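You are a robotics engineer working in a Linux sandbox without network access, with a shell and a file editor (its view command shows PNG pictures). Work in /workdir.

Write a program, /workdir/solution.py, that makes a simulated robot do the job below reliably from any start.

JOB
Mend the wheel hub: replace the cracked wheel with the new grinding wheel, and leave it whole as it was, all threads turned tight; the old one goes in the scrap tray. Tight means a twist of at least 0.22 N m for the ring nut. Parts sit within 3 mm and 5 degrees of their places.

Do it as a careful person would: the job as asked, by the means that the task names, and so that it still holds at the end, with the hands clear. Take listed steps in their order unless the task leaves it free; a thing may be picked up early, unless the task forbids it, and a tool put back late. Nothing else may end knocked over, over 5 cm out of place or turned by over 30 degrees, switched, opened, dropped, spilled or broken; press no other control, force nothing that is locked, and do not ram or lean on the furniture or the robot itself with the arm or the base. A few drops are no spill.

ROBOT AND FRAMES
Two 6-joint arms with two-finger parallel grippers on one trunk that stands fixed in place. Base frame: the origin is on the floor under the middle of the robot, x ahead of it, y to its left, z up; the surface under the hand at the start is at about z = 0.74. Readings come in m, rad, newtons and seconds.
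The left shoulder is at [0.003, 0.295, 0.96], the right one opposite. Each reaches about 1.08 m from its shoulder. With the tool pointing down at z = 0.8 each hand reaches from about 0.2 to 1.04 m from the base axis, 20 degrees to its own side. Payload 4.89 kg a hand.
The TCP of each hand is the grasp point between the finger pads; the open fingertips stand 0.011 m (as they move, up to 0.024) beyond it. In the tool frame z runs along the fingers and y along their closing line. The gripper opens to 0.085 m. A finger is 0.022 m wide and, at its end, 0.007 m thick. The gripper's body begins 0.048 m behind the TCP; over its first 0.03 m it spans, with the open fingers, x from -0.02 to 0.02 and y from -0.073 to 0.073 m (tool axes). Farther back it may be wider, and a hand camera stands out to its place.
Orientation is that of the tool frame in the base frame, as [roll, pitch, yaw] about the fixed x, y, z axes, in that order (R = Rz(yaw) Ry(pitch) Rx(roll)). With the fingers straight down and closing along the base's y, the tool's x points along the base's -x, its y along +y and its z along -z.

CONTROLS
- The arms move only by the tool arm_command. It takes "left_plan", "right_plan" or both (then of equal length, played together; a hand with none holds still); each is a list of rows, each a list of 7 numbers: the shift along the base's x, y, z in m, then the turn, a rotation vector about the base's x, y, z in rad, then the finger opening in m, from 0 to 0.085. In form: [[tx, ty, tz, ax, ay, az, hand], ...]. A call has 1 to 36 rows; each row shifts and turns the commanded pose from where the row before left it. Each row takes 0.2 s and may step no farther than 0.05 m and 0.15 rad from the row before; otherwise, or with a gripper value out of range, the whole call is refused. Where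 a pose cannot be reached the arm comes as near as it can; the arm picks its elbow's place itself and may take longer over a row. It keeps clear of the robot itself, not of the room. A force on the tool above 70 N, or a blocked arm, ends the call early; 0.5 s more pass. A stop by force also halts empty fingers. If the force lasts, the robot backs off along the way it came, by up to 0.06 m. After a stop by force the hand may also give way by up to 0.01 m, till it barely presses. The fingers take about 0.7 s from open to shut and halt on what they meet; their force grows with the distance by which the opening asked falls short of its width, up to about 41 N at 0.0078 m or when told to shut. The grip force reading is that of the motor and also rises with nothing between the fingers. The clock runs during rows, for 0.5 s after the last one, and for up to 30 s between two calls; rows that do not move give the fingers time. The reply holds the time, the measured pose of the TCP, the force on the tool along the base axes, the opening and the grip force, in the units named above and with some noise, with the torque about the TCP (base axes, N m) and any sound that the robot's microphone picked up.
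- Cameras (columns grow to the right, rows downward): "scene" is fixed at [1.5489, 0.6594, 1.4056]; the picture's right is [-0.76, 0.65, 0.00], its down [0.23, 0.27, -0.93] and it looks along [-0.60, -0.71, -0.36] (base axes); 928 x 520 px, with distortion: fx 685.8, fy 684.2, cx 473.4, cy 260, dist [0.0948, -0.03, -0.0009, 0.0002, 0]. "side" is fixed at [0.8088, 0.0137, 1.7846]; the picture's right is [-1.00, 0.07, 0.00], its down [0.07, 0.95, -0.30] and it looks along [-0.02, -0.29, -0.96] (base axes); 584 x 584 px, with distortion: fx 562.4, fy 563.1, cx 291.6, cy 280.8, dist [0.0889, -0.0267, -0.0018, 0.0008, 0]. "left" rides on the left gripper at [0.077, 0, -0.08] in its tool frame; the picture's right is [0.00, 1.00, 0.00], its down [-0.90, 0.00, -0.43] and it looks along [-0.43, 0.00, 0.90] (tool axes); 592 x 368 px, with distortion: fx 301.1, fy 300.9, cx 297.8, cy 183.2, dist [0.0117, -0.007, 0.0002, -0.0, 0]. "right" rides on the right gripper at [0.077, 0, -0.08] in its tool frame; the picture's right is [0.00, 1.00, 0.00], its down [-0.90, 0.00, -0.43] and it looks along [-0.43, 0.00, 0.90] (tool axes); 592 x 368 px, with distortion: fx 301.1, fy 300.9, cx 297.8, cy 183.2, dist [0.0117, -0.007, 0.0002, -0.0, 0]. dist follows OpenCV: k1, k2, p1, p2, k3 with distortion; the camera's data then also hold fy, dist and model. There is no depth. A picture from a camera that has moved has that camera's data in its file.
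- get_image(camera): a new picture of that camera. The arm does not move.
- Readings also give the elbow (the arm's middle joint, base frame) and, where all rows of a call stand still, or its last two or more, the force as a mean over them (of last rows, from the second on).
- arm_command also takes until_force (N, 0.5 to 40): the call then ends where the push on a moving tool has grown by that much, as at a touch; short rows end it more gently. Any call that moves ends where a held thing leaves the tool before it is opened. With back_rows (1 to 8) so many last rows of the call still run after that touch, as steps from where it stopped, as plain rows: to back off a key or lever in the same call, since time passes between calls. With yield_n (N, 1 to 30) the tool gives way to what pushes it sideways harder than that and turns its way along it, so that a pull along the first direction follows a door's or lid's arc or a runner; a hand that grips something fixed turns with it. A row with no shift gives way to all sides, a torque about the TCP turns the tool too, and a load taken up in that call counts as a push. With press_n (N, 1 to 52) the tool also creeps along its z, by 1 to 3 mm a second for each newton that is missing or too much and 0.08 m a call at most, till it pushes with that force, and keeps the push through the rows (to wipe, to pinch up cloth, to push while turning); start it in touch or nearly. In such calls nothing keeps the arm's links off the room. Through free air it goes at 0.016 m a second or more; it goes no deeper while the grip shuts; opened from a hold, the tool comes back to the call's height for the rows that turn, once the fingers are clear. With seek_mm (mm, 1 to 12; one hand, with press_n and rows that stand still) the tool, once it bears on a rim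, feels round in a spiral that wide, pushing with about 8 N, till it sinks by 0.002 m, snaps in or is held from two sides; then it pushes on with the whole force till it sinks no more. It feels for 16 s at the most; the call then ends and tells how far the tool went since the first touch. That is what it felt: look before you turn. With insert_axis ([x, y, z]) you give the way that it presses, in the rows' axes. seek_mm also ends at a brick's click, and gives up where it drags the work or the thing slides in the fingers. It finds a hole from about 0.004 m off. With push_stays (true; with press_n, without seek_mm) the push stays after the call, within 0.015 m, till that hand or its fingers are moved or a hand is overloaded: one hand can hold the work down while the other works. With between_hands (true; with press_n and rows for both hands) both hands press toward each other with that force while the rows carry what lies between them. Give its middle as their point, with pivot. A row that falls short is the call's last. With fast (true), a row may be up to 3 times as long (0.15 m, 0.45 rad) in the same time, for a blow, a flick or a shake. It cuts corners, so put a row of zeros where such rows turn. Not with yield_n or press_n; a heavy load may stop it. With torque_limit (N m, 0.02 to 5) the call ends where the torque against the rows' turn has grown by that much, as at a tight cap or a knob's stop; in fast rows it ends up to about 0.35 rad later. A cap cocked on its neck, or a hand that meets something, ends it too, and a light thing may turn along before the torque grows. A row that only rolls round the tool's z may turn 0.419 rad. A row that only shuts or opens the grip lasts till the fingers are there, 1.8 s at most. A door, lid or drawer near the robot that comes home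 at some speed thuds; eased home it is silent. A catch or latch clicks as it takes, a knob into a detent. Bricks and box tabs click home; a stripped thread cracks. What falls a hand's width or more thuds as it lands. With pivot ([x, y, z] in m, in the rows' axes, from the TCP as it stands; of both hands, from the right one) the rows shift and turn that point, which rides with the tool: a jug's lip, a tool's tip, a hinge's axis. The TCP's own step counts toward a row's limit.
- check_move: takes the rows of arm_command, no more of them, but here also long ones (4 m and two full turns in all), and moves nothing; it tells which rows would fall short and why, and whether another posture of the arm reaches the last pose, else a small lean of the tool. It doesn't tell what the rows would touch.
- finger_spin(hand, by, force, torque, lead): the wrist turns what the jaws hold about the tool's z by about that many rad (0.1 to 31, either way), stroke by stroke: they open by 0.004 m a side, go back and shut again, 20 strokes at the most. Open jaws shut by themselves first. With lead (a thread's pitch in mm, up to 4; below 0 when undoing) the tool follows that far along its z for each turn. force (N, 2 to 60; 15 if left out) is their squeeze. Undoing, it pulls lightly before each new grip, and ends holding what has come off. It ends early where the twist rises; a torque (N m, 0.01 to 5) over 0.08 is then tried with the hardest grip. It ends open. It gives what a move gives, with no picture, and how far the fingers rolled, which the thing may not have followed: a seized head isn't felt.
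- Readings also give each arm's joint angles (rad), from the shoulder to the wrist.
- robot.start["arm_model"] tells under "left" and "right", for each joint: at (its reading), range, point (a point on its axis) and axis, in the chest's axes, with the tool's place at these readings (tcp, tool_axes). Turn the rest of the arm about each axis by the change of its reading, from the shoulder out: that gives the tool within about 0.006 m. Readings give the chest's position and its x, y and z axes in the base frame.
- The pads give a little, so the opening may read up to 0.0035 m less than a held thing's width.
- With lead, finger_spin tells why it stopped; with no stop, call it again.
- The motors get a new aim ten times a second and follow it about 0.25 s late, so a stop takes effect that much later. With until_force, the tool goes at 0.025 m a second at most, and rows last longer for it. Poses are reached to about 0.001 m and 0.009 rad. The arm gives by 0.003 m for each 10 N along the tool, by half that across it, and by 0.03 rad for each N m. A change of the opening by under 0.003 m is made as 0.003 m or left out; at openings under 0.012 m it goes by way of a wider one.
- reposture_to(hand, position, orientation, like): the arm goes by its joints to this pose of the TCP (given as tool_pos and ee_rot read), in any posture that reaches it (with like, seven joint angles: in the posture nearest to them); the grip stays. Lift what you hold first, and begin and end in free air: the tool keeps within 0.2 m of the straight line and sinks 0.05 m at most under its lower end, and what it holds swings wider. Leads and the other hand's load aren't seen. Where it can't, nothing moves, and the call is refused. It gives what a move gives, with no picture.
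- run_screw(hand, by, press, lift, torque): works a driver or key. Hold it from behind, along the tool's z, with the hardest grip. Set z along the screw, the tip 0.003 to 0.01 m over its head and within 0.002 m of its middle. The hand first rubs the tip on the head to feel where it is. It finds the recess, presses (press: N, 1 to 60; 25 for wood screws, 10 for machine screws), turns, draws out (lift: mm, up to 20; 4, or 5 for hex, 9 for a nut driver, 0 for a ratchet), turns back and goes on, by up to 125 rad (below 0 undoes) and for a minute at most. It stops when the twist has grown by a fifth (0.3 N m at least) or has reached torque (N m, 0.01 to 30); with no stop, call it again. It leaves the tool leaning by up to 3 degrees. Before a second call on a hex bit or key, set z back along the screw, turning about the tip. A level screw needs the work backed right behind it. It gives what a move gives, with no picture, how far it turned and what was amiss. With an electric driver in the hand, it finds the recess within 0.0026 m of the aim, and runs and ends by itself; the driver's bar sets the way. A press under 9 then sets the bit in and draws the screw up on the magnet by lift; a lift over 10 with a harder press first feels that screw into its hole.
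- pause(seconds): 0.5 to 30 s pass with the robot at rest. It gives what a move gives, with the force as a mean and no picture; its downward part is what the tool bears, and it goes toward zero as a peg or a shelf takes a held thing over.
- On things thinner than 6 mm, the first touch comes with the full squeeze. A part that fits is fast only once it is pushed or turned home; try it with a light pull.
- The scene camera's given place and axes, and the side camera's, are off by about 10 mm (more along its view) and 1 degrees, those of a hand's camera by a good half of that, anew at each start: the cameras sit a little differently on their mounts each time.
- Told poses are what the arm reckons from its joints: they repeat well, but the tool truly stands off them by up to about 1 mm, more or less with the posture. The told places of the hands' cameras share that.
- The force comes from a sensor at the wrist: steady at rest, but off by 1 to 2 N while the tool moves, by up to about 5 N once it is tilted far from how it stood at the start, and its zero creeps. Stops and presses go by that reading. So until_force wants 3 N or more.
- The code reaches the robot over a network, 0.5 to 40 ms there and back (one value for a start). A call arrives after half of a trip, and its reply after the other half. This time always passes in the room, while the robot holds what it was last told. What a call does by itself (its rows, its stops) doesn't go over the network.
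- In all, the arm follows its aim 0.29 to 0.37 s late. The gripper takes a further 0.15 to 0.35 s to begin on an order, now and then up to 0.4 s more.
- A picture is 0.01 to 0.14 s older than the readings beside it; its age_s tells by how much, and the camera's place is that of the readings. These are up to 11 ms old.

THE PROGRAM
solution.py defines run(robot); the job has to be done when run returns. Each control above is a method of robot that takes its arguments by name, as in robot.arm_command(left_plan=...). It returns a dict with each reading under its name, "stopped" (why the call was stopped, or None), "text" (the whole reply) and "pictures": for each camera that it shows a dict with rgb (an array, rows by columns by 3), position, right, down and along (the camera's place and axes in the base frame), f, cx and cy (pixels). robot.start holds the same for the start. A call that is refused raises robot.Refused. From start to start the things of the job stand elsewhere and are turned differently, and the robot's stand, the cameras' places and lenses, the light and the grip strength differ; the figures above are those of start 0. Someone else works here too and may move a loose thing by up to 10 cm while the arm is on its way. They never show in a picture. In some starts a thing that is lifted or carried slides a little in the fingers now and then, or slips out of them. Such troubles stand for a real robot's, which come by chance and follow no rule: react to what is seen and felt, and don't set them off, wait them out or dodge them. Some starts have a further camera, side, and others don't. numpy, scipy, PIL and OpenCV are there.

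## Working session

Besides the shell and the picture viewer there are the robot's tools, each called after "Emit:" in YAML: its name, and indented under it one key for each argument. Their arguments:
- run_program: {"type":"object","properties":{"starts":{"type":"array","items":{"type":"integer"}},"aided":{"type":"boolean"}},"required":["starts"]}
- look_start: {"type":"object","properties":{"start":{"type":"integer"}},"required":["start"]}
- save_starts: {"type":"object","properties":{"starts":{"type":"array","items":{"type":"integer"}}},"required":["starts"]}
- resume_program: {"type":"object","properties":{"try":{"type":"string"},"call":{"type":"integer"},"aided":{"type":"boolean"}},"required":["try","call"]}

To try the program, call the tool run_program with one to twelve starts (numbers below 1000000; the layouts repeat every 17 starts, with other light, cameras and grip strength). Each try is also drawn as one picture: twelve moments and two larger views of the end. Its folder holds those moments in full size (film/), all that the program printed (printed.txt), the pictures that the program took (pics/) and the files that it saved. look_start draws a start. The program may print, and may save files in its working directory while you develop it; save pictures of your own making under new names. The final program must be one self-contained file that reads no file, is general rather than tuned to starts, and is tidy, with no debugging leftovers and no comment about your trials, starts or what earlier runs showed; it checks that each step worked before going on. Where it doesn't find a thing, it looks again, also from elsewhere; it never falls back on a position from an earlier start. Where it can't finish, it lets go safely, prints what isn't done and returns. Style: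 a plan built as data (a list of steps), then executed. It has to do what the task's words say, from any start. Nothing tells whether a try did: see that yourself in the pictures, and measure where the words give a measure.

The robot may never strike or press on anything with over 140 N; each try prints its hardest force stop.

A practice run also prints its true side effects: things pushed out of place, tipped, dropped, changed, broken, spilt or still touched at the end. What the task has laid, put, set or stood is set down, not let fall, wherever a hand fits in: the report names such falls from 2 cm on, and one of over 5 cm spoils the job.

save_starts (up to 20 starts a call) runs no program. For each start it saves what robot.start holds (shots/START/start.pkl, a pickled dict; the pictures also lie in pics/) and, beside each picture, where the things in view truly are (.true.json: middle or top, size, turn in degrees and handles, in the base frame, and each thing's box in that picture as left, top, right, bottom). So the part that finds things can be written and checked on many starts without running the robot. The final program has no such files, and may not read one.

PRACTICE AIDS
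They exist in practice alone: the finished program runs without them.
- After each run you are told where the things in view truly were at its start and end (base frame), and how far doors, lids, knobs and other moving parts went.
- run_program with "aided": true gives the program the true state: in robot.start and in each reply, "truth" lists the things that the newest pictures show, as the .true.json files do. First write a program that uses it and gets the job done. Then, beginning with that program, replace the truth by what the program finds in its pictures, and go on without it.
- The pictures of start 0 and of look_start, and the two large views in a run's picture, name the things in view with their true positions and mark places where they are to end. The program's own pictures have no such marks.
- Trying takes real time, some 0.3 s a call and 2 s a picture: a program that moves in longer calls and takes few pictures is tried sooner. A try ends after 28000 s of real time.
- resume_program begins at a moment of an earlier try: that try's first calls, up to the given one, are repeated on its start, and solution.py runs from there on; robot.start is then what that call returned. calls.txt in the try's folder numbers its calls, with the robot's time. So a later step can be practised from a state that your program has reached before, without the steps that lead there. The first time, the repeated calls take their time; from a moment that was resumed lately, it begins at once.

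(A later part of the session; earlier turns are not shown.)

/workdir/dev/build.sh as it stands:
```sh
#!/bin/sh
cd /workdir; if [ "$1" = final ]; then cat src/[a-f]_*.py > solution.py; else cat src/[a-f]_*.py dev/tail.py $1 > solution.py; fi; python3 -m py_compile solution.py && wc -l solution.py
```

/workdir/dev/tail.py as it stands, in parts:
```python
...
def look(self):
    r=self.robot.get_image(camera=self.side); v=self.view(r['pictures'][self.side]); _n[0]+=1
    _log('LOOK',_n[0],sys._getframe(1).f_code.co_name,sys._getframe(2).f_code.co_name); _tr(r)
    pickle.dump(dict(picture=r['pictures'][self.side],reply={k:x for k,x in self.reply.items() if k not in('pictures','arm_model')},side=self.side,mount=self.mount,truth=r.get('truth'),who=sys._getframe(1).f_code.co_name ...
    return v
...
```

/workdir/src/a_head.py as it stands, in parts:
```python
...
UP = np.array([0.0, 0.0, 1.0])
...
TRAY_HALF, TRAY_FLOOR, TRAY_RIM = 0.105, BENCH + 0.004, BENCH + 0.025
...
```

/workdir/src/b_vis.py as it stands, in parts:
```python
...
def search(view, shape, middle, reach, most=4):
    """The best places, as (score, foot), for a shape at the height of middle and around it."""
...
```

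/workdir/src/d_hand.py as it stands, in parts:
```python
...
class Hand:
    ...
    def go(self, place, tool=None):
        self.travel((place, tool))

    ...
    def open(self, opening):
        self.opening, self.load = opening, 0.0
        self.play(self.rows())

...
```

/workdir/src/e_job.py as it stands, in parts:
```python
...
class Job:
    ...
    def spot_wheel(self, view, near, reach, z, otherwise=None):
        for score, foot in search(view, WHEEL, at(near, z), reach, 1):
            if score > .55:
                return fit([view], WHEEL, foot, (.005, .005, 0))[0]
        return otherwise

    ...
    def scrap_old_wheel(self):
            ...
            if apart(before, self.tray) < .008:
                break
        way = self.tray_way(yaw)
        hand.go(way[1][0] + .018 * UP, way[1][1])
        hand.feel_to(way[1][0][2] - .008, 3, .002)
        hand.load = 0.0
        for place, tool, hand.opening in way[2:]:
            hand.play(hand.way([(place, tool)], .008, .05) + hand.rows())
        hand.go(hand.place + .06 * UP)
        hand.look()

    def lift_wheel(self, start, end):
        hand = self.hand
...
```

```bash
cd /workdir && python3 - <<'E'
def sub(f,a,b,n=1):
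    s=open(f).read(); assert s.count(a)==1,(f,a,s.count(a)); open(f,'w').write(s.replace(a,b))
sub('src/e_job.py','''        hand.go(hand.place + .06 * UP)
        hand.look()
''','''        hand.go(hand.place + .06 * UP)
        if self.spot_wheel(hand.look(), self.tray, .06, TRAY_FLOOR) is None:
            print("The old wheel can't be made out in the tray from here.")
''')
E
cat > dev/sum.py <<'E'
import sys,re,glob,numpy as np
for d in sorted(sum([glob.glob(f'/workdir/runs/{a}*') for a in sys.argv[1:]],[])):
    L=open(d+'/log.txt').read().split('\n'); out=[]
    step=''; last={}; prev=''
    for i,l in enumerate(L):
        if l.startswith('=='): step=l[3:28]
        m=re.match(r'([\d.]+) (\S+)\s+p=(\[.*?\]) F=(\[.*?\]) Tz=(\S+) w=(\S+) (STOP)?',l)
        if m:
            who=m[2]; F=eval(m[4]); extra=re.findall(r"\[['\"].*",l); extra=extra[0] if extra else ''; extra=re.sub(r"'stops so far[^']*',?","",extra)
            exp=any(k in who for k in('set_down','lower_onto','push_home','nut_is_caught','tighten_nut<g','feel<feel_to<scrap'))
            if 'seek' in l: out.append(f"  {step} SEEK{re.findall(r'seek_mm.: (.+?)}',l)[0]} {m[1]} {re.findall(r'touch: (.*?])',l)}")
            elif m[7] and not exp or re.search('thud|crack|short|reach',extra) or max(map(abs,F))>14 and 'press' not in who: out.append(f'  {step} {l[:115]} {extra[:150]}')
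            elif 'open<grasp' in who and min(abs(float(m[6])-w) for w in(.014,.032,.041,.044,.052))>.002: out.append(f'  {step} EMPTY {l[:115]}')
        if l.startswith('   T'):
            for n,c in re.findall(r'([a-z][a-z ]+?) (\[.*?\])',l[5:]): last[n.strip()]=np.array(eval(c))
        if 'WHEEL SLIDE' in l: out.append(f"  {l.strip()} true {last.get('grinding')}")
        if l.startswith('LOOK') and 'confirm' in l and 'confirm' not in prev: out.append(f'  {step} refind')
        if l.startswith('LOOK'): prev=l
        if 'Trouble' in l and 'raise' not in l or 'Error' in l or 'NOREACH' in l: out.append('  '+l[:200])
    print('##',d[14:]); print('\n'.join(out))
E
dev/build.sh
```

```text
1469 solution.py
```

Emit:
run_program:
  starts: [2,16,12,6,17,18,19,20,21,22,23,27]
  aided: true

```text
start 2: the program ran to its end; ended at 351 s after 233 calls; force stops 1, the hardest at 76 N; side effects: none; picture: runs/026_start2/film.png
truly, at the start (base frame, m): grinding wheel middle [1.04, -0.23, 0.807], turned -180.0 degrees; outer flange middle [0.8, -0.24, 0.834], turned -180.0 degrees; thrust washer middle [0.8, -0.24, 0.847], turned -180.0 degrees; ring nut middle [0.8, -0.24, 0.857], turned 180.0 degrees; nose cap middle [0.8, -0.24, 0.873], turned -180.0 degrees; cracked wheel middle [0.8, -0.24, 0.817], turned 180.0 degrees; hub tray top [0.55, -0.24, 0.744], turned -180.0 degrees
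truly, at the end (base frame, m): grinding wheel middle [0.8, -0.24, 0.817], turned 174.0 degrees; outer flange middle [0.304, -0.183, 0.75], turned 180.0 degrees; thrust washer middle [0.384, -0.32, 0.743], turned 179.0 degrees; ring nut middle [0.384, -0.231, 0.747], turned 107.0 degrees; nose cap middle [0.384, -0.142, 0.748], turned 180.0 degrees; cracked wheel middle [0.559, -0.246, 0.751], turned -179.0 degrees; hub tray top [0.55, -0.24, 0.744], turned 180.0 degrees; scrap tray middle [0.55, -0.24, 0.752], turned 180.0 degrees; leaflet middle [0.869, -0.487, 0.873], turned -179.0 degrees
Couldn't put the new wheel on: the hand was stopped on its way.
Not done: put the new wheel on; put the flange on; put the washer on; start the nut; tighten the nut; push the cap on; check the hub and the tray.

start 16: the program ran to its end; ended at 623 s after 404 calls; force stops 0; side effects: none; picture: runs/026_start16/film.png
truly, at the start (base frame, m): grinding wheel middle [1.04, -0.28, 0.807], turned -180.0 degrees; outer flange middle [0.8, -0.29, 0.834], turned -180.0 degrees; thrust washer middle [0.8, -0.29, 0.847], turned -180.0 degrees; ring nut middle [0.8, -0.29, 0.857], turned -180.0 degrees; nose cap middle [0.8, -0.29, 0.873], turned -180.0 degrees; cracked wheel middle [0.8, -0.29, 0.817], turned -180.0 degrees; hub tray top [0.55, -0.29, 0.744], turned -180.0 degrees; scrap tray middle [0.55, -0.29, 0.752], turned -180.0 degrees
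truly, at the end (base frame, m): grinding wheel middle [0.8, -0.29, 0.817], turned 175.0 degrees; outer flange middle [0.8, -0.29, 0.834], turned -180.0 degrees; thrust washer middle [0.8, -0.29, 0.847], turned -180.0 degrees; ring nut middle [0.8, -0.29, 0.857], turned 110.0 degrees; nose cap middle [0.8, -0.29, 0.873], turned -179.0 degrees; cracked wheel middle [0.56, -0.298, 0.751], turned -176.0 degrees; hub tray top [0.55, -0.29, 0.744], turned -180.0 degrees; scrap tray middle [0.55, -0.29, 0.752], turned -180.0 degrees; leaflet middle [0.882, -0.529, 0.873], turned 175.0 degrees
The nut holds a twist of 0.40 N m.
The new wheel is on, the hub is whole and tight, and the old wheel is in the tray.

start 12: the program ran to its end; ended at 374 s after 245 calls; force stops 1, the hardest at 87 N; side effects: none; picture: runs/026_start12/film.png
truly, at the start (base frame, m): grinding wheel middle [1.04, -0.28, 0.807], turned -180.0 degrees; outer flange middle [0.8, -0.29, 0.834], turned -180.0 degrees; thrust washer middle [0.8, -0.29, 0.847], turned -180.0 degrees; ring nut middle [0.8, -0.29, 0.857], turned 180.0 degrees; nose cap middle [0.8, -0.29, 0.873], turned -180.0 degrees; cracked wheel middle [0.8, -0.29, 0.817], turned 180.0 degrees; hub tray top [0.55, -0.29, 0.744], turned -180.0 degrees; scrap tray middle [0.55, -0.29, 0.752], turned -180.0 degrees
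truly, at the end (base frame, m): grinding wheel middle [0.8, -0.29, 0.817], turned 175.0 degrees; outer flange middle [0.305, -0.231, 0.75], turned -180.0 degrees; thrust washer middle [0.386, -0.367, 0.743], turned -180.0 degrees; ring nut middle [0.386, -0.28, 0.747], turned 108.0 degrees; nose cap middle [0.386, -0.192, 0.748], turned 180.0 degrees; cracked wheel middle [0.56, -0.297, 0.751], turned -177.0 degrees; hub tray top [0.55, -0.29, 0.744], turned 180.0 degrees; scrap tray middle [0.55, -0.29, 0.752], turned 180.0 degrees; leaflet middle [0.848, -0.547, 0.873], turned -174.0 degrees
Couldn't put the new wheel on: the hand was stopped on its way.
Not done: put the new wheel on; put the flange on; put the washer on; start the nut; tighten the nut; push the cap on; check the hub and the tray.

start 6: the program ran to its end; ended at 695 s after 430 calls; force stops 0; side effects: none; picture: runs/026_start6/film.png
truly, at the start (base frame, m): grinding wheel middle [1.04, -0.33, 0.807], turned -180.0 degrees; outer flange middle [0.8, -0.34, 0.834], turned -180.0 degrees; thrust washer middle [0.8, -0.34, 0.847], turned -180.0 degrees; ring nut middle [0.8, -0.34, 0.857], turned -180.0 degrees; nose cap middle [0.8, -0.34, 0.873], turned -180.0 degrees; cracked wheel middle [0.8, -0.34, 0.817], turned -180.0 degrees; hub tray top [0.55, -0.34, 0.744], turned -180.0 degrees; scrap tray middle [0.55, -0.34, 0.752], turned -180.0 degrees
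truly, at the end (base frame, m): grinding wheel middle [0.8, -0.34, 0.817], turned 173.0 degrees; outer flange middle [0.8, -0.34, 0.834], turned 177.0 degrees; thrust washer middle [0.8, -0.34, 0.847], turned -180.0 degrees; ring nut middle [0.8, -0.34, 0.857], turned 111.0 degrees; nose cap middle [0.8, -0.34, 0.873], turned 166.0 degrees; cracked wheel middle [0.561, -0.346, 0.751], turned -175.0 degrees; hub tray top [0.55, -0.34, 0.744], turned -180.0 degrees; scrap tray middle [0.55, -0.34, 0.752], turned -180.0 degrees; leaflet middle [0.863, -0.591, 0.873], turned -173.0 degrees
The cap slipped out of the fingers; looking for it.
The nut holds a twist of 0.41 N m.
The new wheel is on, the hub is whole and tight, and the old wheel is in the tray.

start 17: the program ran to its end; ended at 650 s after 431 calls; force stops 0; side effects: none; picture: runs/026_start17/film.png
truly, at the start (base frame, m): grinding wheel middle [1.09, -0.28, 0.807], turned -180.0 degrees; outer flange middle [0.85, -0.29, 0.834], turned -180.0 degrees; thrust washer middle [0.85, -0.29, 0.847], turned -180.0 degrees; ring nut middle [0.85, -0.29, 0.857], turned -180.0 degrees; nose cap middle [0.85, -0.29, 0.873], turned -180.0 degrees; cracked wheel middle [0.85, -0.29, 0.817], turned -180.0 degrees; hub tray top [0.6, -0.29, 0.744], turned -180.0 degrees; leaflet middle [0.784, -0.525, 0.873], turned -177.0 degrees; scrap tray middle [0.6, -0.29, 0.752], turned -180.0 degrees
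truly, at the end (base frame, m): grinding wheel middle [0.85, -0.29, 0.817], turned 166.0 degrees; outer flange middle [0.851, -0.289, 0.834], turned 178.0 degrees; thrust washer middle [0.85, -0.29, 0.847], turned -180.0 degrees; ring nut middle [0.85, -0.29, 0.857], turned 112.0 degrees; nose cap middle [0.85, -0.29, 0.873], turned 166.0 degrees; cracked wheel middle [0.61, -0.297, 0.751], turned -176.0 degrees; hub tray top [0.6, -0.29, 0.744], turned -180.0 degrees; scrap tray middle [0.6, -0.29, 0.752], turned -180.0 degrees; leaflet middle [0.784, -0.525, 0.873], turned -177.0 degrees
The nut holds a twist of 0.41 N m.
The new wheel is on, the hub is whole and tight, and the old wheel is in the tray.

start 18: the program ran to its end; ended at 643 s after 413 calls; force stops 0; side effects: none; picture: runs/026_start18/film.png
truly, at the start (base frame, m): grinding wheel middle [1.09, -0.23, 0.807], turned -180.0 degrees; outer flange middle [0.85, -0.24, 0.834], turned -180.0 degrees; thrust washer middle [0.85, -0.24, 0.847], turned -180.0 degrees; ring nut middle [0.85, -0.24, 0.857], turned 180.0 degrees; nose cap middle [0.85, -0.24, 0.873], turned -180.0 degrees; cracked wheel middle [0.85, -0.24, 0.817], turned 180.0 degrees; hub tray top [0.6, -0.24, 0.744], turned -180.0 degrees; scrap tray middle [0.6, -0.24, 0.752], turned -180.0 degrees
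truly, at the end (base frame, m): grinding wheel middle [0.85, -0.24, 0.817], turned 165.0 degrees; outer flange middle [0.851, -0.24, 0.834], turned 180.0 degrees; thrust washer middle [0.85, -0.239, 0.847], turned 180.0 degrees; ring nut middle [0.85, -0.24, 0.857], turned 97.0 degrees; nose cap middle [0.85, -0.24, 0.873], turned -180.0 degrees; cracked wheel middle [0.609, -0.248, 0.751], turned -178.0 degrees; hub tray top [0.6, -0.24, 0.744], turned 180.0 degrees; scrap tray middle [0.6, -0.24, 0.752], turned 180.0 degrees; leaflet middle [0.95, -0.49, 0.873], turned -172.0 degrees
The nut holds a twist of 0.70 N m.
The new wheel is on, the hub is whole and tight, and the old wheel is in the tray.

start 19: the program ran to its end; ended at 400 s after 300 calls; force stops 0; side effects: none; picture: runs/026_start19/film.png
truly, at the start (base frame, m): grinding wheel middle [1.04, -0.23, 0.807], turned -180.0 degrees; outer flange middle [0.8, -0.24, 0.834], turned -180.0 degrees; thrust washer middle [0.8, -0.24, 0.847], turned -180.0 degrees; ring nut middle [0.8, -0.24, 0.857], turned -180.0 degrees; nose cap middle [0.8, -0.24, 0.873], turned -180.0 degrees; cracked wheel middle [0.8, -0.24, 0.817], turned -180.0 degrees; hub tray top [0.55, -0.24, 0.744], turned -180.0 degrees; scrap tray middle [0.55, -0.24, 0.752], turned -180.0 degrees
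truly, at the end (base frame, m): grinding wheel middle [0.981, -0.2, 0.786], turned -169.0 degrees; outer flange middle [0.305, -0.182, 0.75], turned -179.0 degrees; thrust washer middle [0.386, -0.33, 0.743], turned 179.0 degrees; ring nut middle [0.38, -0.231, 0.747], turned 98.0 degrees; nose cap middle [0.385, -0.141, 0.748], turned 180.0 degrees; cracked wheel middle [0.564, -0.249, 0.751], turned -174.0 degrees; hub tray top [0.55, -0.24, 0.744], turned -180.0 degrees; leaflet middle [0.869, -0.486, 0.873], turned -179.0 degrees; scrap tray middle [0.55, -0.24, 0.752], turned -180.0 degrees
The washer slipped out of the fingers; looking for it.
The washer slipped out of the fingers; looking for it.
Couldn't fetch the new wheel: it slipped out of the fingers.
Not done: fetch the new wheel; put the new wheel on; put the flange on; put the washer on; start the nut; tighten the nut; push the cap on; check the hub and the tray.

start 20: the program ran to its end; ended at 631 s after 406 calls; force stops 0; side effects: none; picture: runs/026_start20/film.png
truly, at the start (base frame, m): grinding wheel middle [0.969, 0.431, 0.807], turned -135.0 degrees; outer flange middle [0.806, 0.255, 0.834], turned -135.0 degrees; thrust washer middle [0.806, 0.255, 0.847], turned -135.0 degrees; ring nut middle [0.806, 0.255, 0.857], turned -135.0 degrees; nose cap middle [0.806, 0.255, 0.873], turned -135.0 degrees; cracked wheel middle [0.806, 0.255, 0.817], turned -135.0 degrees; hub tray top [0.629, 0.078, 0.744], turned -135.0 degrees; scrap tray middle [0.629, 0.078, 0.752], turned -135.0 degrees
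truly, at the end (base frame, m): grinding wheel middle [0.806, 0.255, 0.817], turned -145.0 degrees; outer flange middle [0.806, 0.254, 0.834], turned -135.0 degrees; thrust washer middle [0.806, 0.254, 0.847], turned -135.0 degrees; ring nut middle [0.806, 0.255, 0.857], turned -173.0 degrees; nose cap middle [0.806, 0.255, 0.873], turned -135.0 degrees; cracked wheel middle [0.641, 0.078, 0.751], turned -128.0 degrees; hub tray top [0.629, 0.078, 0.744], turned -135.0 degrees; scrap tray middle [0.629, 0.078, 0.752], turned -135.0 degrees; leaflet middle [0.938, 0.017, 0.873], turned -138.0 degrees
The nut holds a twist of 0.39 N m.
The new wheel is on, the hub is whole and tight, and the old wheel is in the tray.

start 21: the program ran to its end; ended at 649 s after 413 calls; force stops 0; side effects: none; picture: runs/026_start21/film.png
truly, at the start (base frame, m): grinding wheel middle [1.04, -0.23, 0.807], turned -180.0 degrees; outer flange middle [0.8, -0.24, 0.834], turned -180.0 degrees; thrust washer middle [0.8, -0.24, 0.847], turned -180.0 degrees; ring nut middle [0.8, -0.24, 0.857], turned -180.0 degrees; nose cap middle [0.8, -0.24, 0.873], turned -180.0 degrees; cracked wheel middle [0.8, -0.24, 0.817], turned -180.0 degrees; hub tray top [0.55, -0.24, 0.744], turned -180.0 degrees; leaflet middle [0.84, -0.503, 0.873], turned -173.0 degrees; scrap tray middle [0.55, -0.24, 0.752], turned -180.0 degrees
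truly, at the end (base frame, m): grinding wheel middle [0.8, -0.24, 0.817], turned 174.0 degrees; outer flange middle [0.8, -0.24, 0.834], turned -180.0 degrees; thrust washer middle [0.8, -0.239, 0.847], turned 180.0 degrees; ring nut middle [0.8, -0.24, 0.857], turned 103.0 degrees; nose cap middle [0.8, -0.24, 0.873], turned -180.0 degrees; cracked wheel middle [0.56, -0.244, 0.751], turned -177.0 degrees; hub tray top [0.55, -0.24, 0.744], turned -180.0 degrees; scrap tray middle [0.55, -0.24, 0.752], turned -180.0 degrees; leaflet middle [0.84, -0.503, 0.873], turned -173.0 degrees
The nut holds a twist of 0.40 N m.
The new wheel is on, the hub is whole and tight, and the old wheel is in the tray.

start 22: the program ran to its end; ended at 662 s after 416 calls; force stops 0; side effects: none; picture: runs/026_start22/film.png
truly, at the start (base frame, m): grinding wheel middle [1.04, -0.23, 0.807], turned -180.0 degrees; outer flange middle [0.8, -0.24, 0.834], turned -180.0 degrees; thrust washer middle [0.8, -0.24, 0.847], turned -180.0 degrees; ring nut middle [0.8, -0.24, 0.857], turned -180.0 degrees; nose cap middle [0.8, -0.24, 0.873], turned -180.0 degrees; cracked wheel middle [0.8, -0.24, 0.817], turned -180.0 degrees; hub tray top [0.55, -0.24, 0.744], turned -180.0 degrees; leaflet middle [0.758, -0.491, 0.873], turned 175.0 degrees; scrap tray middle [0.55, -0.24, 0.752], turned -180.0 degrees
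truly, at the end (base frame, m): grinding wheel middle [0.8, -0.239, 0.817], turned 176.0 degrees; outer flange middle [0.8, -0.239, 0.834], turned 180.0 degrees; thrust washer middle [0.801, -0.239, 0.847], turned 180.0 degrees; ring nut middle [0.8, -0.24, 0.857], turned 103.0 degrees; nose cap middle [0.8, -0.24, 0.873], turned -180.0 degrees; cracked wheel middle [0.561, -0.248, 0.751], turned -179.0 degrees; hub tray top [0.55, -0.24, 0.744], turned -180.0 degrees; scrap tray middle [0.55, -0.24, 0.752], turned -180.0 degrees; leaflet middle [0.758, -0.491, 0.873], turned 175.0 degrees
The nut holds a twist of 0.40 N m.
The new wheel is on, the hub is whole and tight, and the old wheel is in the tray.

start 23: the program ran to its end; ended at 640 s after 411 calls; force stops 0; side effects: none; picture: runs/026_start23/film.png
truly, at the start (base frame, m): grinding wheel middle [1.04, -0.33, 0.807], turned -180.0 degrees; outer flange middle [0.8, -0.34, 0.834], turned -180.0 degrees; thrust washer middle [0.8, -0.34, 0.847], turned -180.0 degrees; ring nut middle [0.8, -0.34, 0.857], turned -180.0 degrees; nose cap middle [0.8, -0.34, 0.873], turned -180.0 degrees; cracked wheel middle [0.8, -0.34, 0.817], turned -180.0 degrees; hub tray top [0.55, -0.34, 0.744], turned -180.0 degrees
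truly, at the end (base frame, m): grinding wheel middle [0.8, -0.339, 0.817], turned 174.0 degrees; outer flange middle [0.8, -0.34, 0.834], turned 180.0 degrees; thrust washer middle [0.8, -0.34, 0.847], turned 180.0 degrees; ring nut middle [0.8, -0.34, 0.857], turned 105.0 degrees; nose cap middle [0.8, -0.34, 0.873], turned -179.0 degrees; cracked wheel middle [0.558, -0.346, 0.751], turned -176.0 degrees; hub tray top [0.55, -0.34, 0.744], turned -180.0 degrees; scrap tray middle [0.55, -0.34, 0.752], turned -180.0 degrees; leaflet middle [0.863, -0.591, 0.873], turned -173.0 degrees
The nut holds a twist of 0.41 N m.
The new wheel is on, the hub is whole and tight, and the old wheel is in the tray.

start 27: the program ran to its end; ended at 650 s after 414 calls; force stops 0; side effects: none; picture: runs/026_start27/film.png
truly, at the start (base frame, m): grinding wheel middle [1.09, -0.18, 0.807], turned -180.0 degrees; outer flange middle [0.85, -0.19, 0.834], turned -180.0 degrees; thrust washer middle [0.85, -0.19, 0.847], turned -180.0 degrees; ring nut middle [0.85, -0.19, 0.857], turned -180.0 degrees; nose cap middle [0.85, -0.19, 0.873], turned -180.0 degrees; cracked wheel middle [0.85, -0.19, 0.817], turned -180.0 degrees; hub tray top [0.6, -0.19, 0.744], turned -180.0 degrees; leaflet middle [0.829, -0.448, 0.873], turned 178.0 degrees; scrap tray middle [0.6, -0.19, 0.752], turned -180.0 degrees
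truly, at the end (base frame, m): grinding wheel middle [0.85, -0.19, 0.817], turned 159.0 degrees; outer flange middle [0.85, -0.19, 0.834], turned 180.0 degrees; thrust washer middle [0.85, -0.19, 0.847], turned 180.0 degrees; ring nut middle [0.85, -0.19, 0.857], turned 107.0 degrees; nose cap middle [0.85, -0.19, 0.873], turned 180.0 degrees; cracked wheel middle [0.609, -0.195, 0.751], turned -178.0 degrees; hub tray top [0.6, -0.19, 0.744], turned -180.0 degrees; scrap tray middle [0.6, -0.19, 0.752], turned -180.0 degrees; leaflet middle [0.829, -0.448, 0.873], turned 178.0 degrees
The nut holds a twist of 0.40 N m.
The new wheel is on, the hub is whole and tight, and the old wheel is in the tray.
```

```bash
cd /workdir; python3 dev/sum.py 026 | cut -c1-260; for s in 2 12; do grep -v '^   T' runs/026_start$s/log.txt | grep -B7 "^Traceback" | cut -c1-330; done
```

```text
## 026_start12
  WHEEL SLIDE [ 0. -0.  0.] true [ 0.806 -0.293  0.916]
  put the new wheel on SEEK4 347.0 ['[-0.0028, 0.0004, -0.0314]']
  put the new wheel on SEEK6 355.1 ['[-0.0018, 0.0007, -0.0131]']
  put the new wheel on 359.9 feel<mount_new_wheel<g             p=[ 0.7408 -0.2443  0.8245] F=[0.8, 2.3, 3.2] Tz=-0.26 w=0.03 STOP {'until 
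  put the new wheel on 361.8 feel<mount_new_wheel<g             p=[ 0.7348 -0.2394  0.8257] F=[-1.5, 4.0, 6.0] Tz=-0.22 w=0.03 STOP {'unti 
  put the new wheel on 363.0 feel<mount_new_wheel<g             p=[ 0.7322 -0.2376  0.8255] F=[-1.0, 3.4, 3.7] Tz=-0.28 w=0.03 STOP {'unti 
  put the new wheel on 364.8 travel<go<mount_new_wheel          p=[ 0.7286 -0.2367  0.8536] F=[1.5, -0.3, -6.4] Tz=-0.19 w=0.0376 STOP  [' [ 'stopped in row 4 (right hand): the force on the tool passed its limit at 87 N (the readings are from after the stop); 
  <run_path>.Trouble: the hand was stopped on its way
## 026_start16
  WHEEL SLIDE [ 0. -0.  0.] true [ 0.802 -0.291  0.916]
  put the new wheel on SEEK4 320.7 ['[-0.0016, -0.0006, -0.0307]']
## 026_start17
  WHEEL SLIDE [ 0. -0.  0.] true [ 0.853 -0.29   0.916]
  put the new wheel on SEEK4 325.3 ['[-0.0016, 0.0005, -0.0306]']
  put the flange on SEEK4 380.0 ['[0.0007, 0.0008, -0.0004]']
  start the nut refind
## 026_start18
  WHEEL SLIDE [ 0. -0.  0.] true [ 0.852 -0.241  0.916]
  put the new wheel on SEEK4 339.3 ['[-0.001, 0.0008, -0.03]']
  put the flange on SEEK4 398.3 ['[0.0012, -0.0001, -0.0004]']
## 026_start19
  take the washer off 185.8 feel<feel_to<lift_off              p=[ 0.7996 -0.239   0.8934] F=[0.2, 0.1, -0.6] Tz=-0.02 w=0.0205 STOP {'un ['stopped in row 7 (right hand): the held thing left the tool; the commanded pose is now the measured one']
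  take the washer off refind
  take the washer off refind
  take the washer off refind
  take the washer off refind
  take the washer off 254.7 feel<feel_to<lift_off              p=[ 0.7999 -0.2402  0.9168] F=[-0.1, 0.0, -0.5] Tz=-0.02 w=0.0407 STOP {'u ['stopped in row 10 (right hand): the held thing left the tool; the commanded pose is now the measured one']
  take the washer off refind
## 026_start2
  WHEEL SLIDE [ 0. -0.  0.] true [ 0.805 -0.244  0.916]
  put the new wheel on SEEK4 324.1 ['[-0.0033, 0.0027, -0.0331]']
  put the new wheel on SEEK6 332.4 ['[-0.0006, 0.0014, -0.0141]']
  put the new wheel on 337.9 feel<mount_new_wheel<g             p=[ 0.7372 -0.1947  0.8241] F=[-2.0, 0.4, -1.4] Tz=0.27 w=0.03 STOP {'unti 
  put the new wheel on 339.3 feel<mount_new_wheel<g             p=[ 0.734  -0.1919  0.8244] F=[-4.2, 1.4, 0.1] Tz=0.38 w=0.03 STOP {'until 
  put the new wheel on 340.4 feel<mount_new_wheel<g             p=[ 0.7326 -0.1903  0.8243] F=[-5.5, 2.1, 1.5] Tz=0.41 w=0.0304 STOP {'unt 
  put the new wheel on 341.8 travel<go<mount_new_wheel          p=[ 0.7273 -0.1881  0.8518] F=[0.3, -2.9, -11.7] Tz=0.33 w=0.0368 STOP  [' [ 'stopped in row 4 (right hand): the force on the tool passed its limit at 76 N (the readings are from after the stop); 
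  <run_path>.Trouble: the hand was stopped on its way
## 026_start20
  WHEEL SLIDE [0. 0. 0.] true [0.808 0.256 0.917]
  put the new wheel on SEEK4 329.4 ['[-0.0014, 0.0007, -0.0308]']
## 026_start21
  WHEEL SLIDE [ 0. -0.  0.] true [ 0.801 -0.242  0.916]
  put the new wheel on SEEK4 332.1 ['[-0.0007, 0.0016, -0.0297]']
## 026_start22
  WHEEL SLIDE [ 0. -0.  0.] true [ 0.801 -0.24   0.916]
  put the new wheel on SEEK4 346.9 ['[-0.0009, 0.0002, -0.0014]']
## 026_start23
  WHEEL SLIDE [ 0. -0.  0.] true [ 0.8   -0.339  0.915]
## 026_start27
  WHEEL SLIDE [ 0. -0.  0.] true [ 0.852 -0.191  0.916]
  put the new wheel on SEEK4 347.7 ['[-0.0009, 0.001, -0.0305]']
## 026_start6
  take the cap off refind
  WHEEL SLIDE [ 0. -0.  0.] true [ 0.801 -0.34   0.916]
  put the new wheel on SEEK4 372.4 ['[-0.0013, 0.0002, -0.0312]']
325.1 feel<feel_to<lower_onto_spindle    p=[ 0.7386 -0.1952  0.839 ] F=[-2.7, -0.2, -6.7] Tz=0.43 w=0.014 STOP {'until_force': 4} 
332.4 press<lower_onto_spindle<mount_new_wheel p=[ 0.738  -0.1935  0.8245] F=[-2.8, 0.1, -5.7] Tz=0.32 w=0.014 STOP {'press_n': 8, 'insert_axis': [0, 0, -1], 'seek_mm': 6} ['the right tool went since the first touch: [-0.0006, 0.0014, -0.0141]', 'stopped in row 3 (right hand): it sank and bears again, or is held from two sides; 
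334.5 open<mount_new_wheel<g             p=[ 0.7382 -0.1939  0.8236] F=[-2.4, 0.0, -2.0] Tz=0.33 w=0.0296   
337.9 feel<mount_new_wheel<g             p=[ 0.7372 -0.1947  0.8241] F=[-2.0, 0.4, -1.4] Tz=0.27 w=0.03 STOP {'until_force': 8} 
339.3 feel<mount_new_wheel<g             p=[ 0.734  -0.1919  0.8244] F=[-4.2, 1.4, 0.1] Tz=0.38 w=0.03 STOP {'until_force': 8} 
340.4 feel<mount_new_wheel<g             p=[ 0.7326 -0.1903  0.8243] F=[-5.5, 2.1, 1.5] Tz=0.41 w=0.0304 STOP {'until_force': 8} 
341.8 travel<go<mount_new_wheel          p=[ 0.7273 -0.1881  0.8518] F=[0.3, -2.9, -11.7] Tz=0.33 w=0.0368 STOP  ['stops so far: 1, the hardest at 76 N', 'stopped in row 4 (right hand): the force on the tool passed its limit at 76 N (the readings are from after the stop); the commanded pose is now the measured one']
Traceback (most recent call last):
348.1 feel<feel_to<lower_onto_spindle    p=[ 0.7412 -0.2453  0.8391] F=[1.4, 2.1, -1.1] Tz=-0.25 w=0.0139 STOP {'until_force': 4} 
355.1 press<lower_onto_spindle<mount_new_wheel p=[ 0.7393 -0.2445  0.8255] F=[0.4, 2.7, -0.5] Tz=-0.3 w=0.0139 STOP {'press_n': 8, 'insert_axis': [0, 0, -1], 'seek_mm': 6} ['the right tool went since the first touch: [-0.0018, 0.0007, -0.0131]', 'stopped in row 3 (right hand): it sank and bears again, or is held from two sides; 
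356.9 open<mount_new_wheel<g             p=[ 0.7393 -0.2446  0.8255] F=[0.7, 2.5, 2.7] Tz=-0.31 w=0.0297   
359.9 feel<mount_new_wheel<g             p=[ 0.7408 -0.2443  0.8245] F=[0.8, 2.3, 3.2] Tz=-0.26 w=0.03 STOP {'until_force': 8} 
361.8 feel<mount_new_wheel<g             p=[ 0.7348 -0.2394  0.8257] F=[-1.5, 4.0, 6.0] Tz=-0.22 w=0.03 STOP {'until_force': 8} 
363.0 feel<mount_new_wheel<g             p=[ 0.7322 -0.2376  0.8255] F=[-1.0, 3.4, 3.7] Tz=-0.28 w=0.03 STOP {'until_force': 8} 
364.8 travel<go<mount_new_wheel          p=[ 0.7286 -0.2367  0.8536] F=[1.5, -0.3, -6.4] Tz=-0.19 w=0.0376 STOP  ['stops so far: 1, the hardest at 87 N', 'stopped in row 4 (right hand): the force on the tool passed its limit at 87 N (the readings are from after the stop); the commanded pose is now the measured one']
Traceback (most recent call last):
```

```bash
cd /workdir && awk '/== fetch the new/,0' runs/026_start19/log.txt | grep -v "search\|  fit\|^   T\|^  File\|^    " | cut -c1-260 | tail -16; ls runs/026_start19/film
```

```text
375.8 travel<go<settle                   p=[ 0.9411 -0.1735  0.8994] F=[6.0, 6.0, -1.0] Tz=-1.18 w=0.0356   
376.8 travel<go<settle                   p=[ 0.9416 -0.1722  0.9007] F=[5.9, 5.9, -0.9] Tz=-1.15 w=0.0356   
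380.8 feel<<genexpr><fetch_new_wheel     p=[ 0.9418 -0.1724  0.8189] F=[6.0, 6.0, -0.3] Tz=-1.17 w=0.0356  {'until_force': 8} 
382.4 feel<<genexpr><fetch_new_wheel     p=[ 0.959  -0.1835  0.816 ] F=[5.5, 6.2, -0.7] Tz=-1.16 w=0.0356  {'until_force': 8} 
383.9 feel<<genexpr><fetch_new_wheel     p=[ 0.977  -0.194   0.8134] F=[5.5, 6.2, -0.9] Tz=-1.16 w=0.0356  {'until_force': 8} 
385.1 open<fetch_new_wheel<g             p=[ 0.9769 -0.194   0.813 ] F=[5.3, 6.2, -2.3] Tz=-1.17 w=0.0216   
387.1 fetch_new_wheel<g<run              p=[ 0.9782 -0.194   0.82  ] F=[6.2, 5.6, -2.2] Tz=-1.2 w=0.014   
387.9 open<grasp<fetch_new_wheel         p=[ 0.9782 -0.194   0.82  ] F=[6.0, 5.5, -2.0] Tz=-1.16 w=0.014   
389.5 feel<feel_to<lift_wheel            p=[ 0.977  -0.1944  0.8421] F=[5.9, 6.1, -6.2] Tz=-1.19 w=0.014  {'until_force': 15} 
392.5 travel<go<fetch_new_wheel          p=[ 0.9226 -0.1614  0.9213] F=[5.8, 5.6, -1.0] Tz=-1.11 w=0.0   
Traceback (most recent call last):
<run_path>.Slipped: it slipped out of the fingers

393.7 open<let_go<run                    p=[ 0.9226 -0.1614  0.9213] F=[5.6, 5.8, -0.9] Tz=-1.11 w=0.014   
396.1 feel<let_go<run                    p=[ 0.8882 -0.1414  0.927 ] F=[6.3, 5.6, -0.7] Tz=-1.15 w=0.014  {'until_force': 6} 
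399.7 feel<feel_to<let_go                p=[ 0.8886 -0.1412  1.0007] F=[5.8, 6.0, -1.5] Tz=-1.18 w=0.014  {'until_force': 6} 
00_0s.png
01_23s.png
02_42s.png
03_64s.png
04_88s.png
05_113s.png
06_138s.png
07_178s.png
08_224s.png
09_282s.png
10_332s.png
11_400s.png
```

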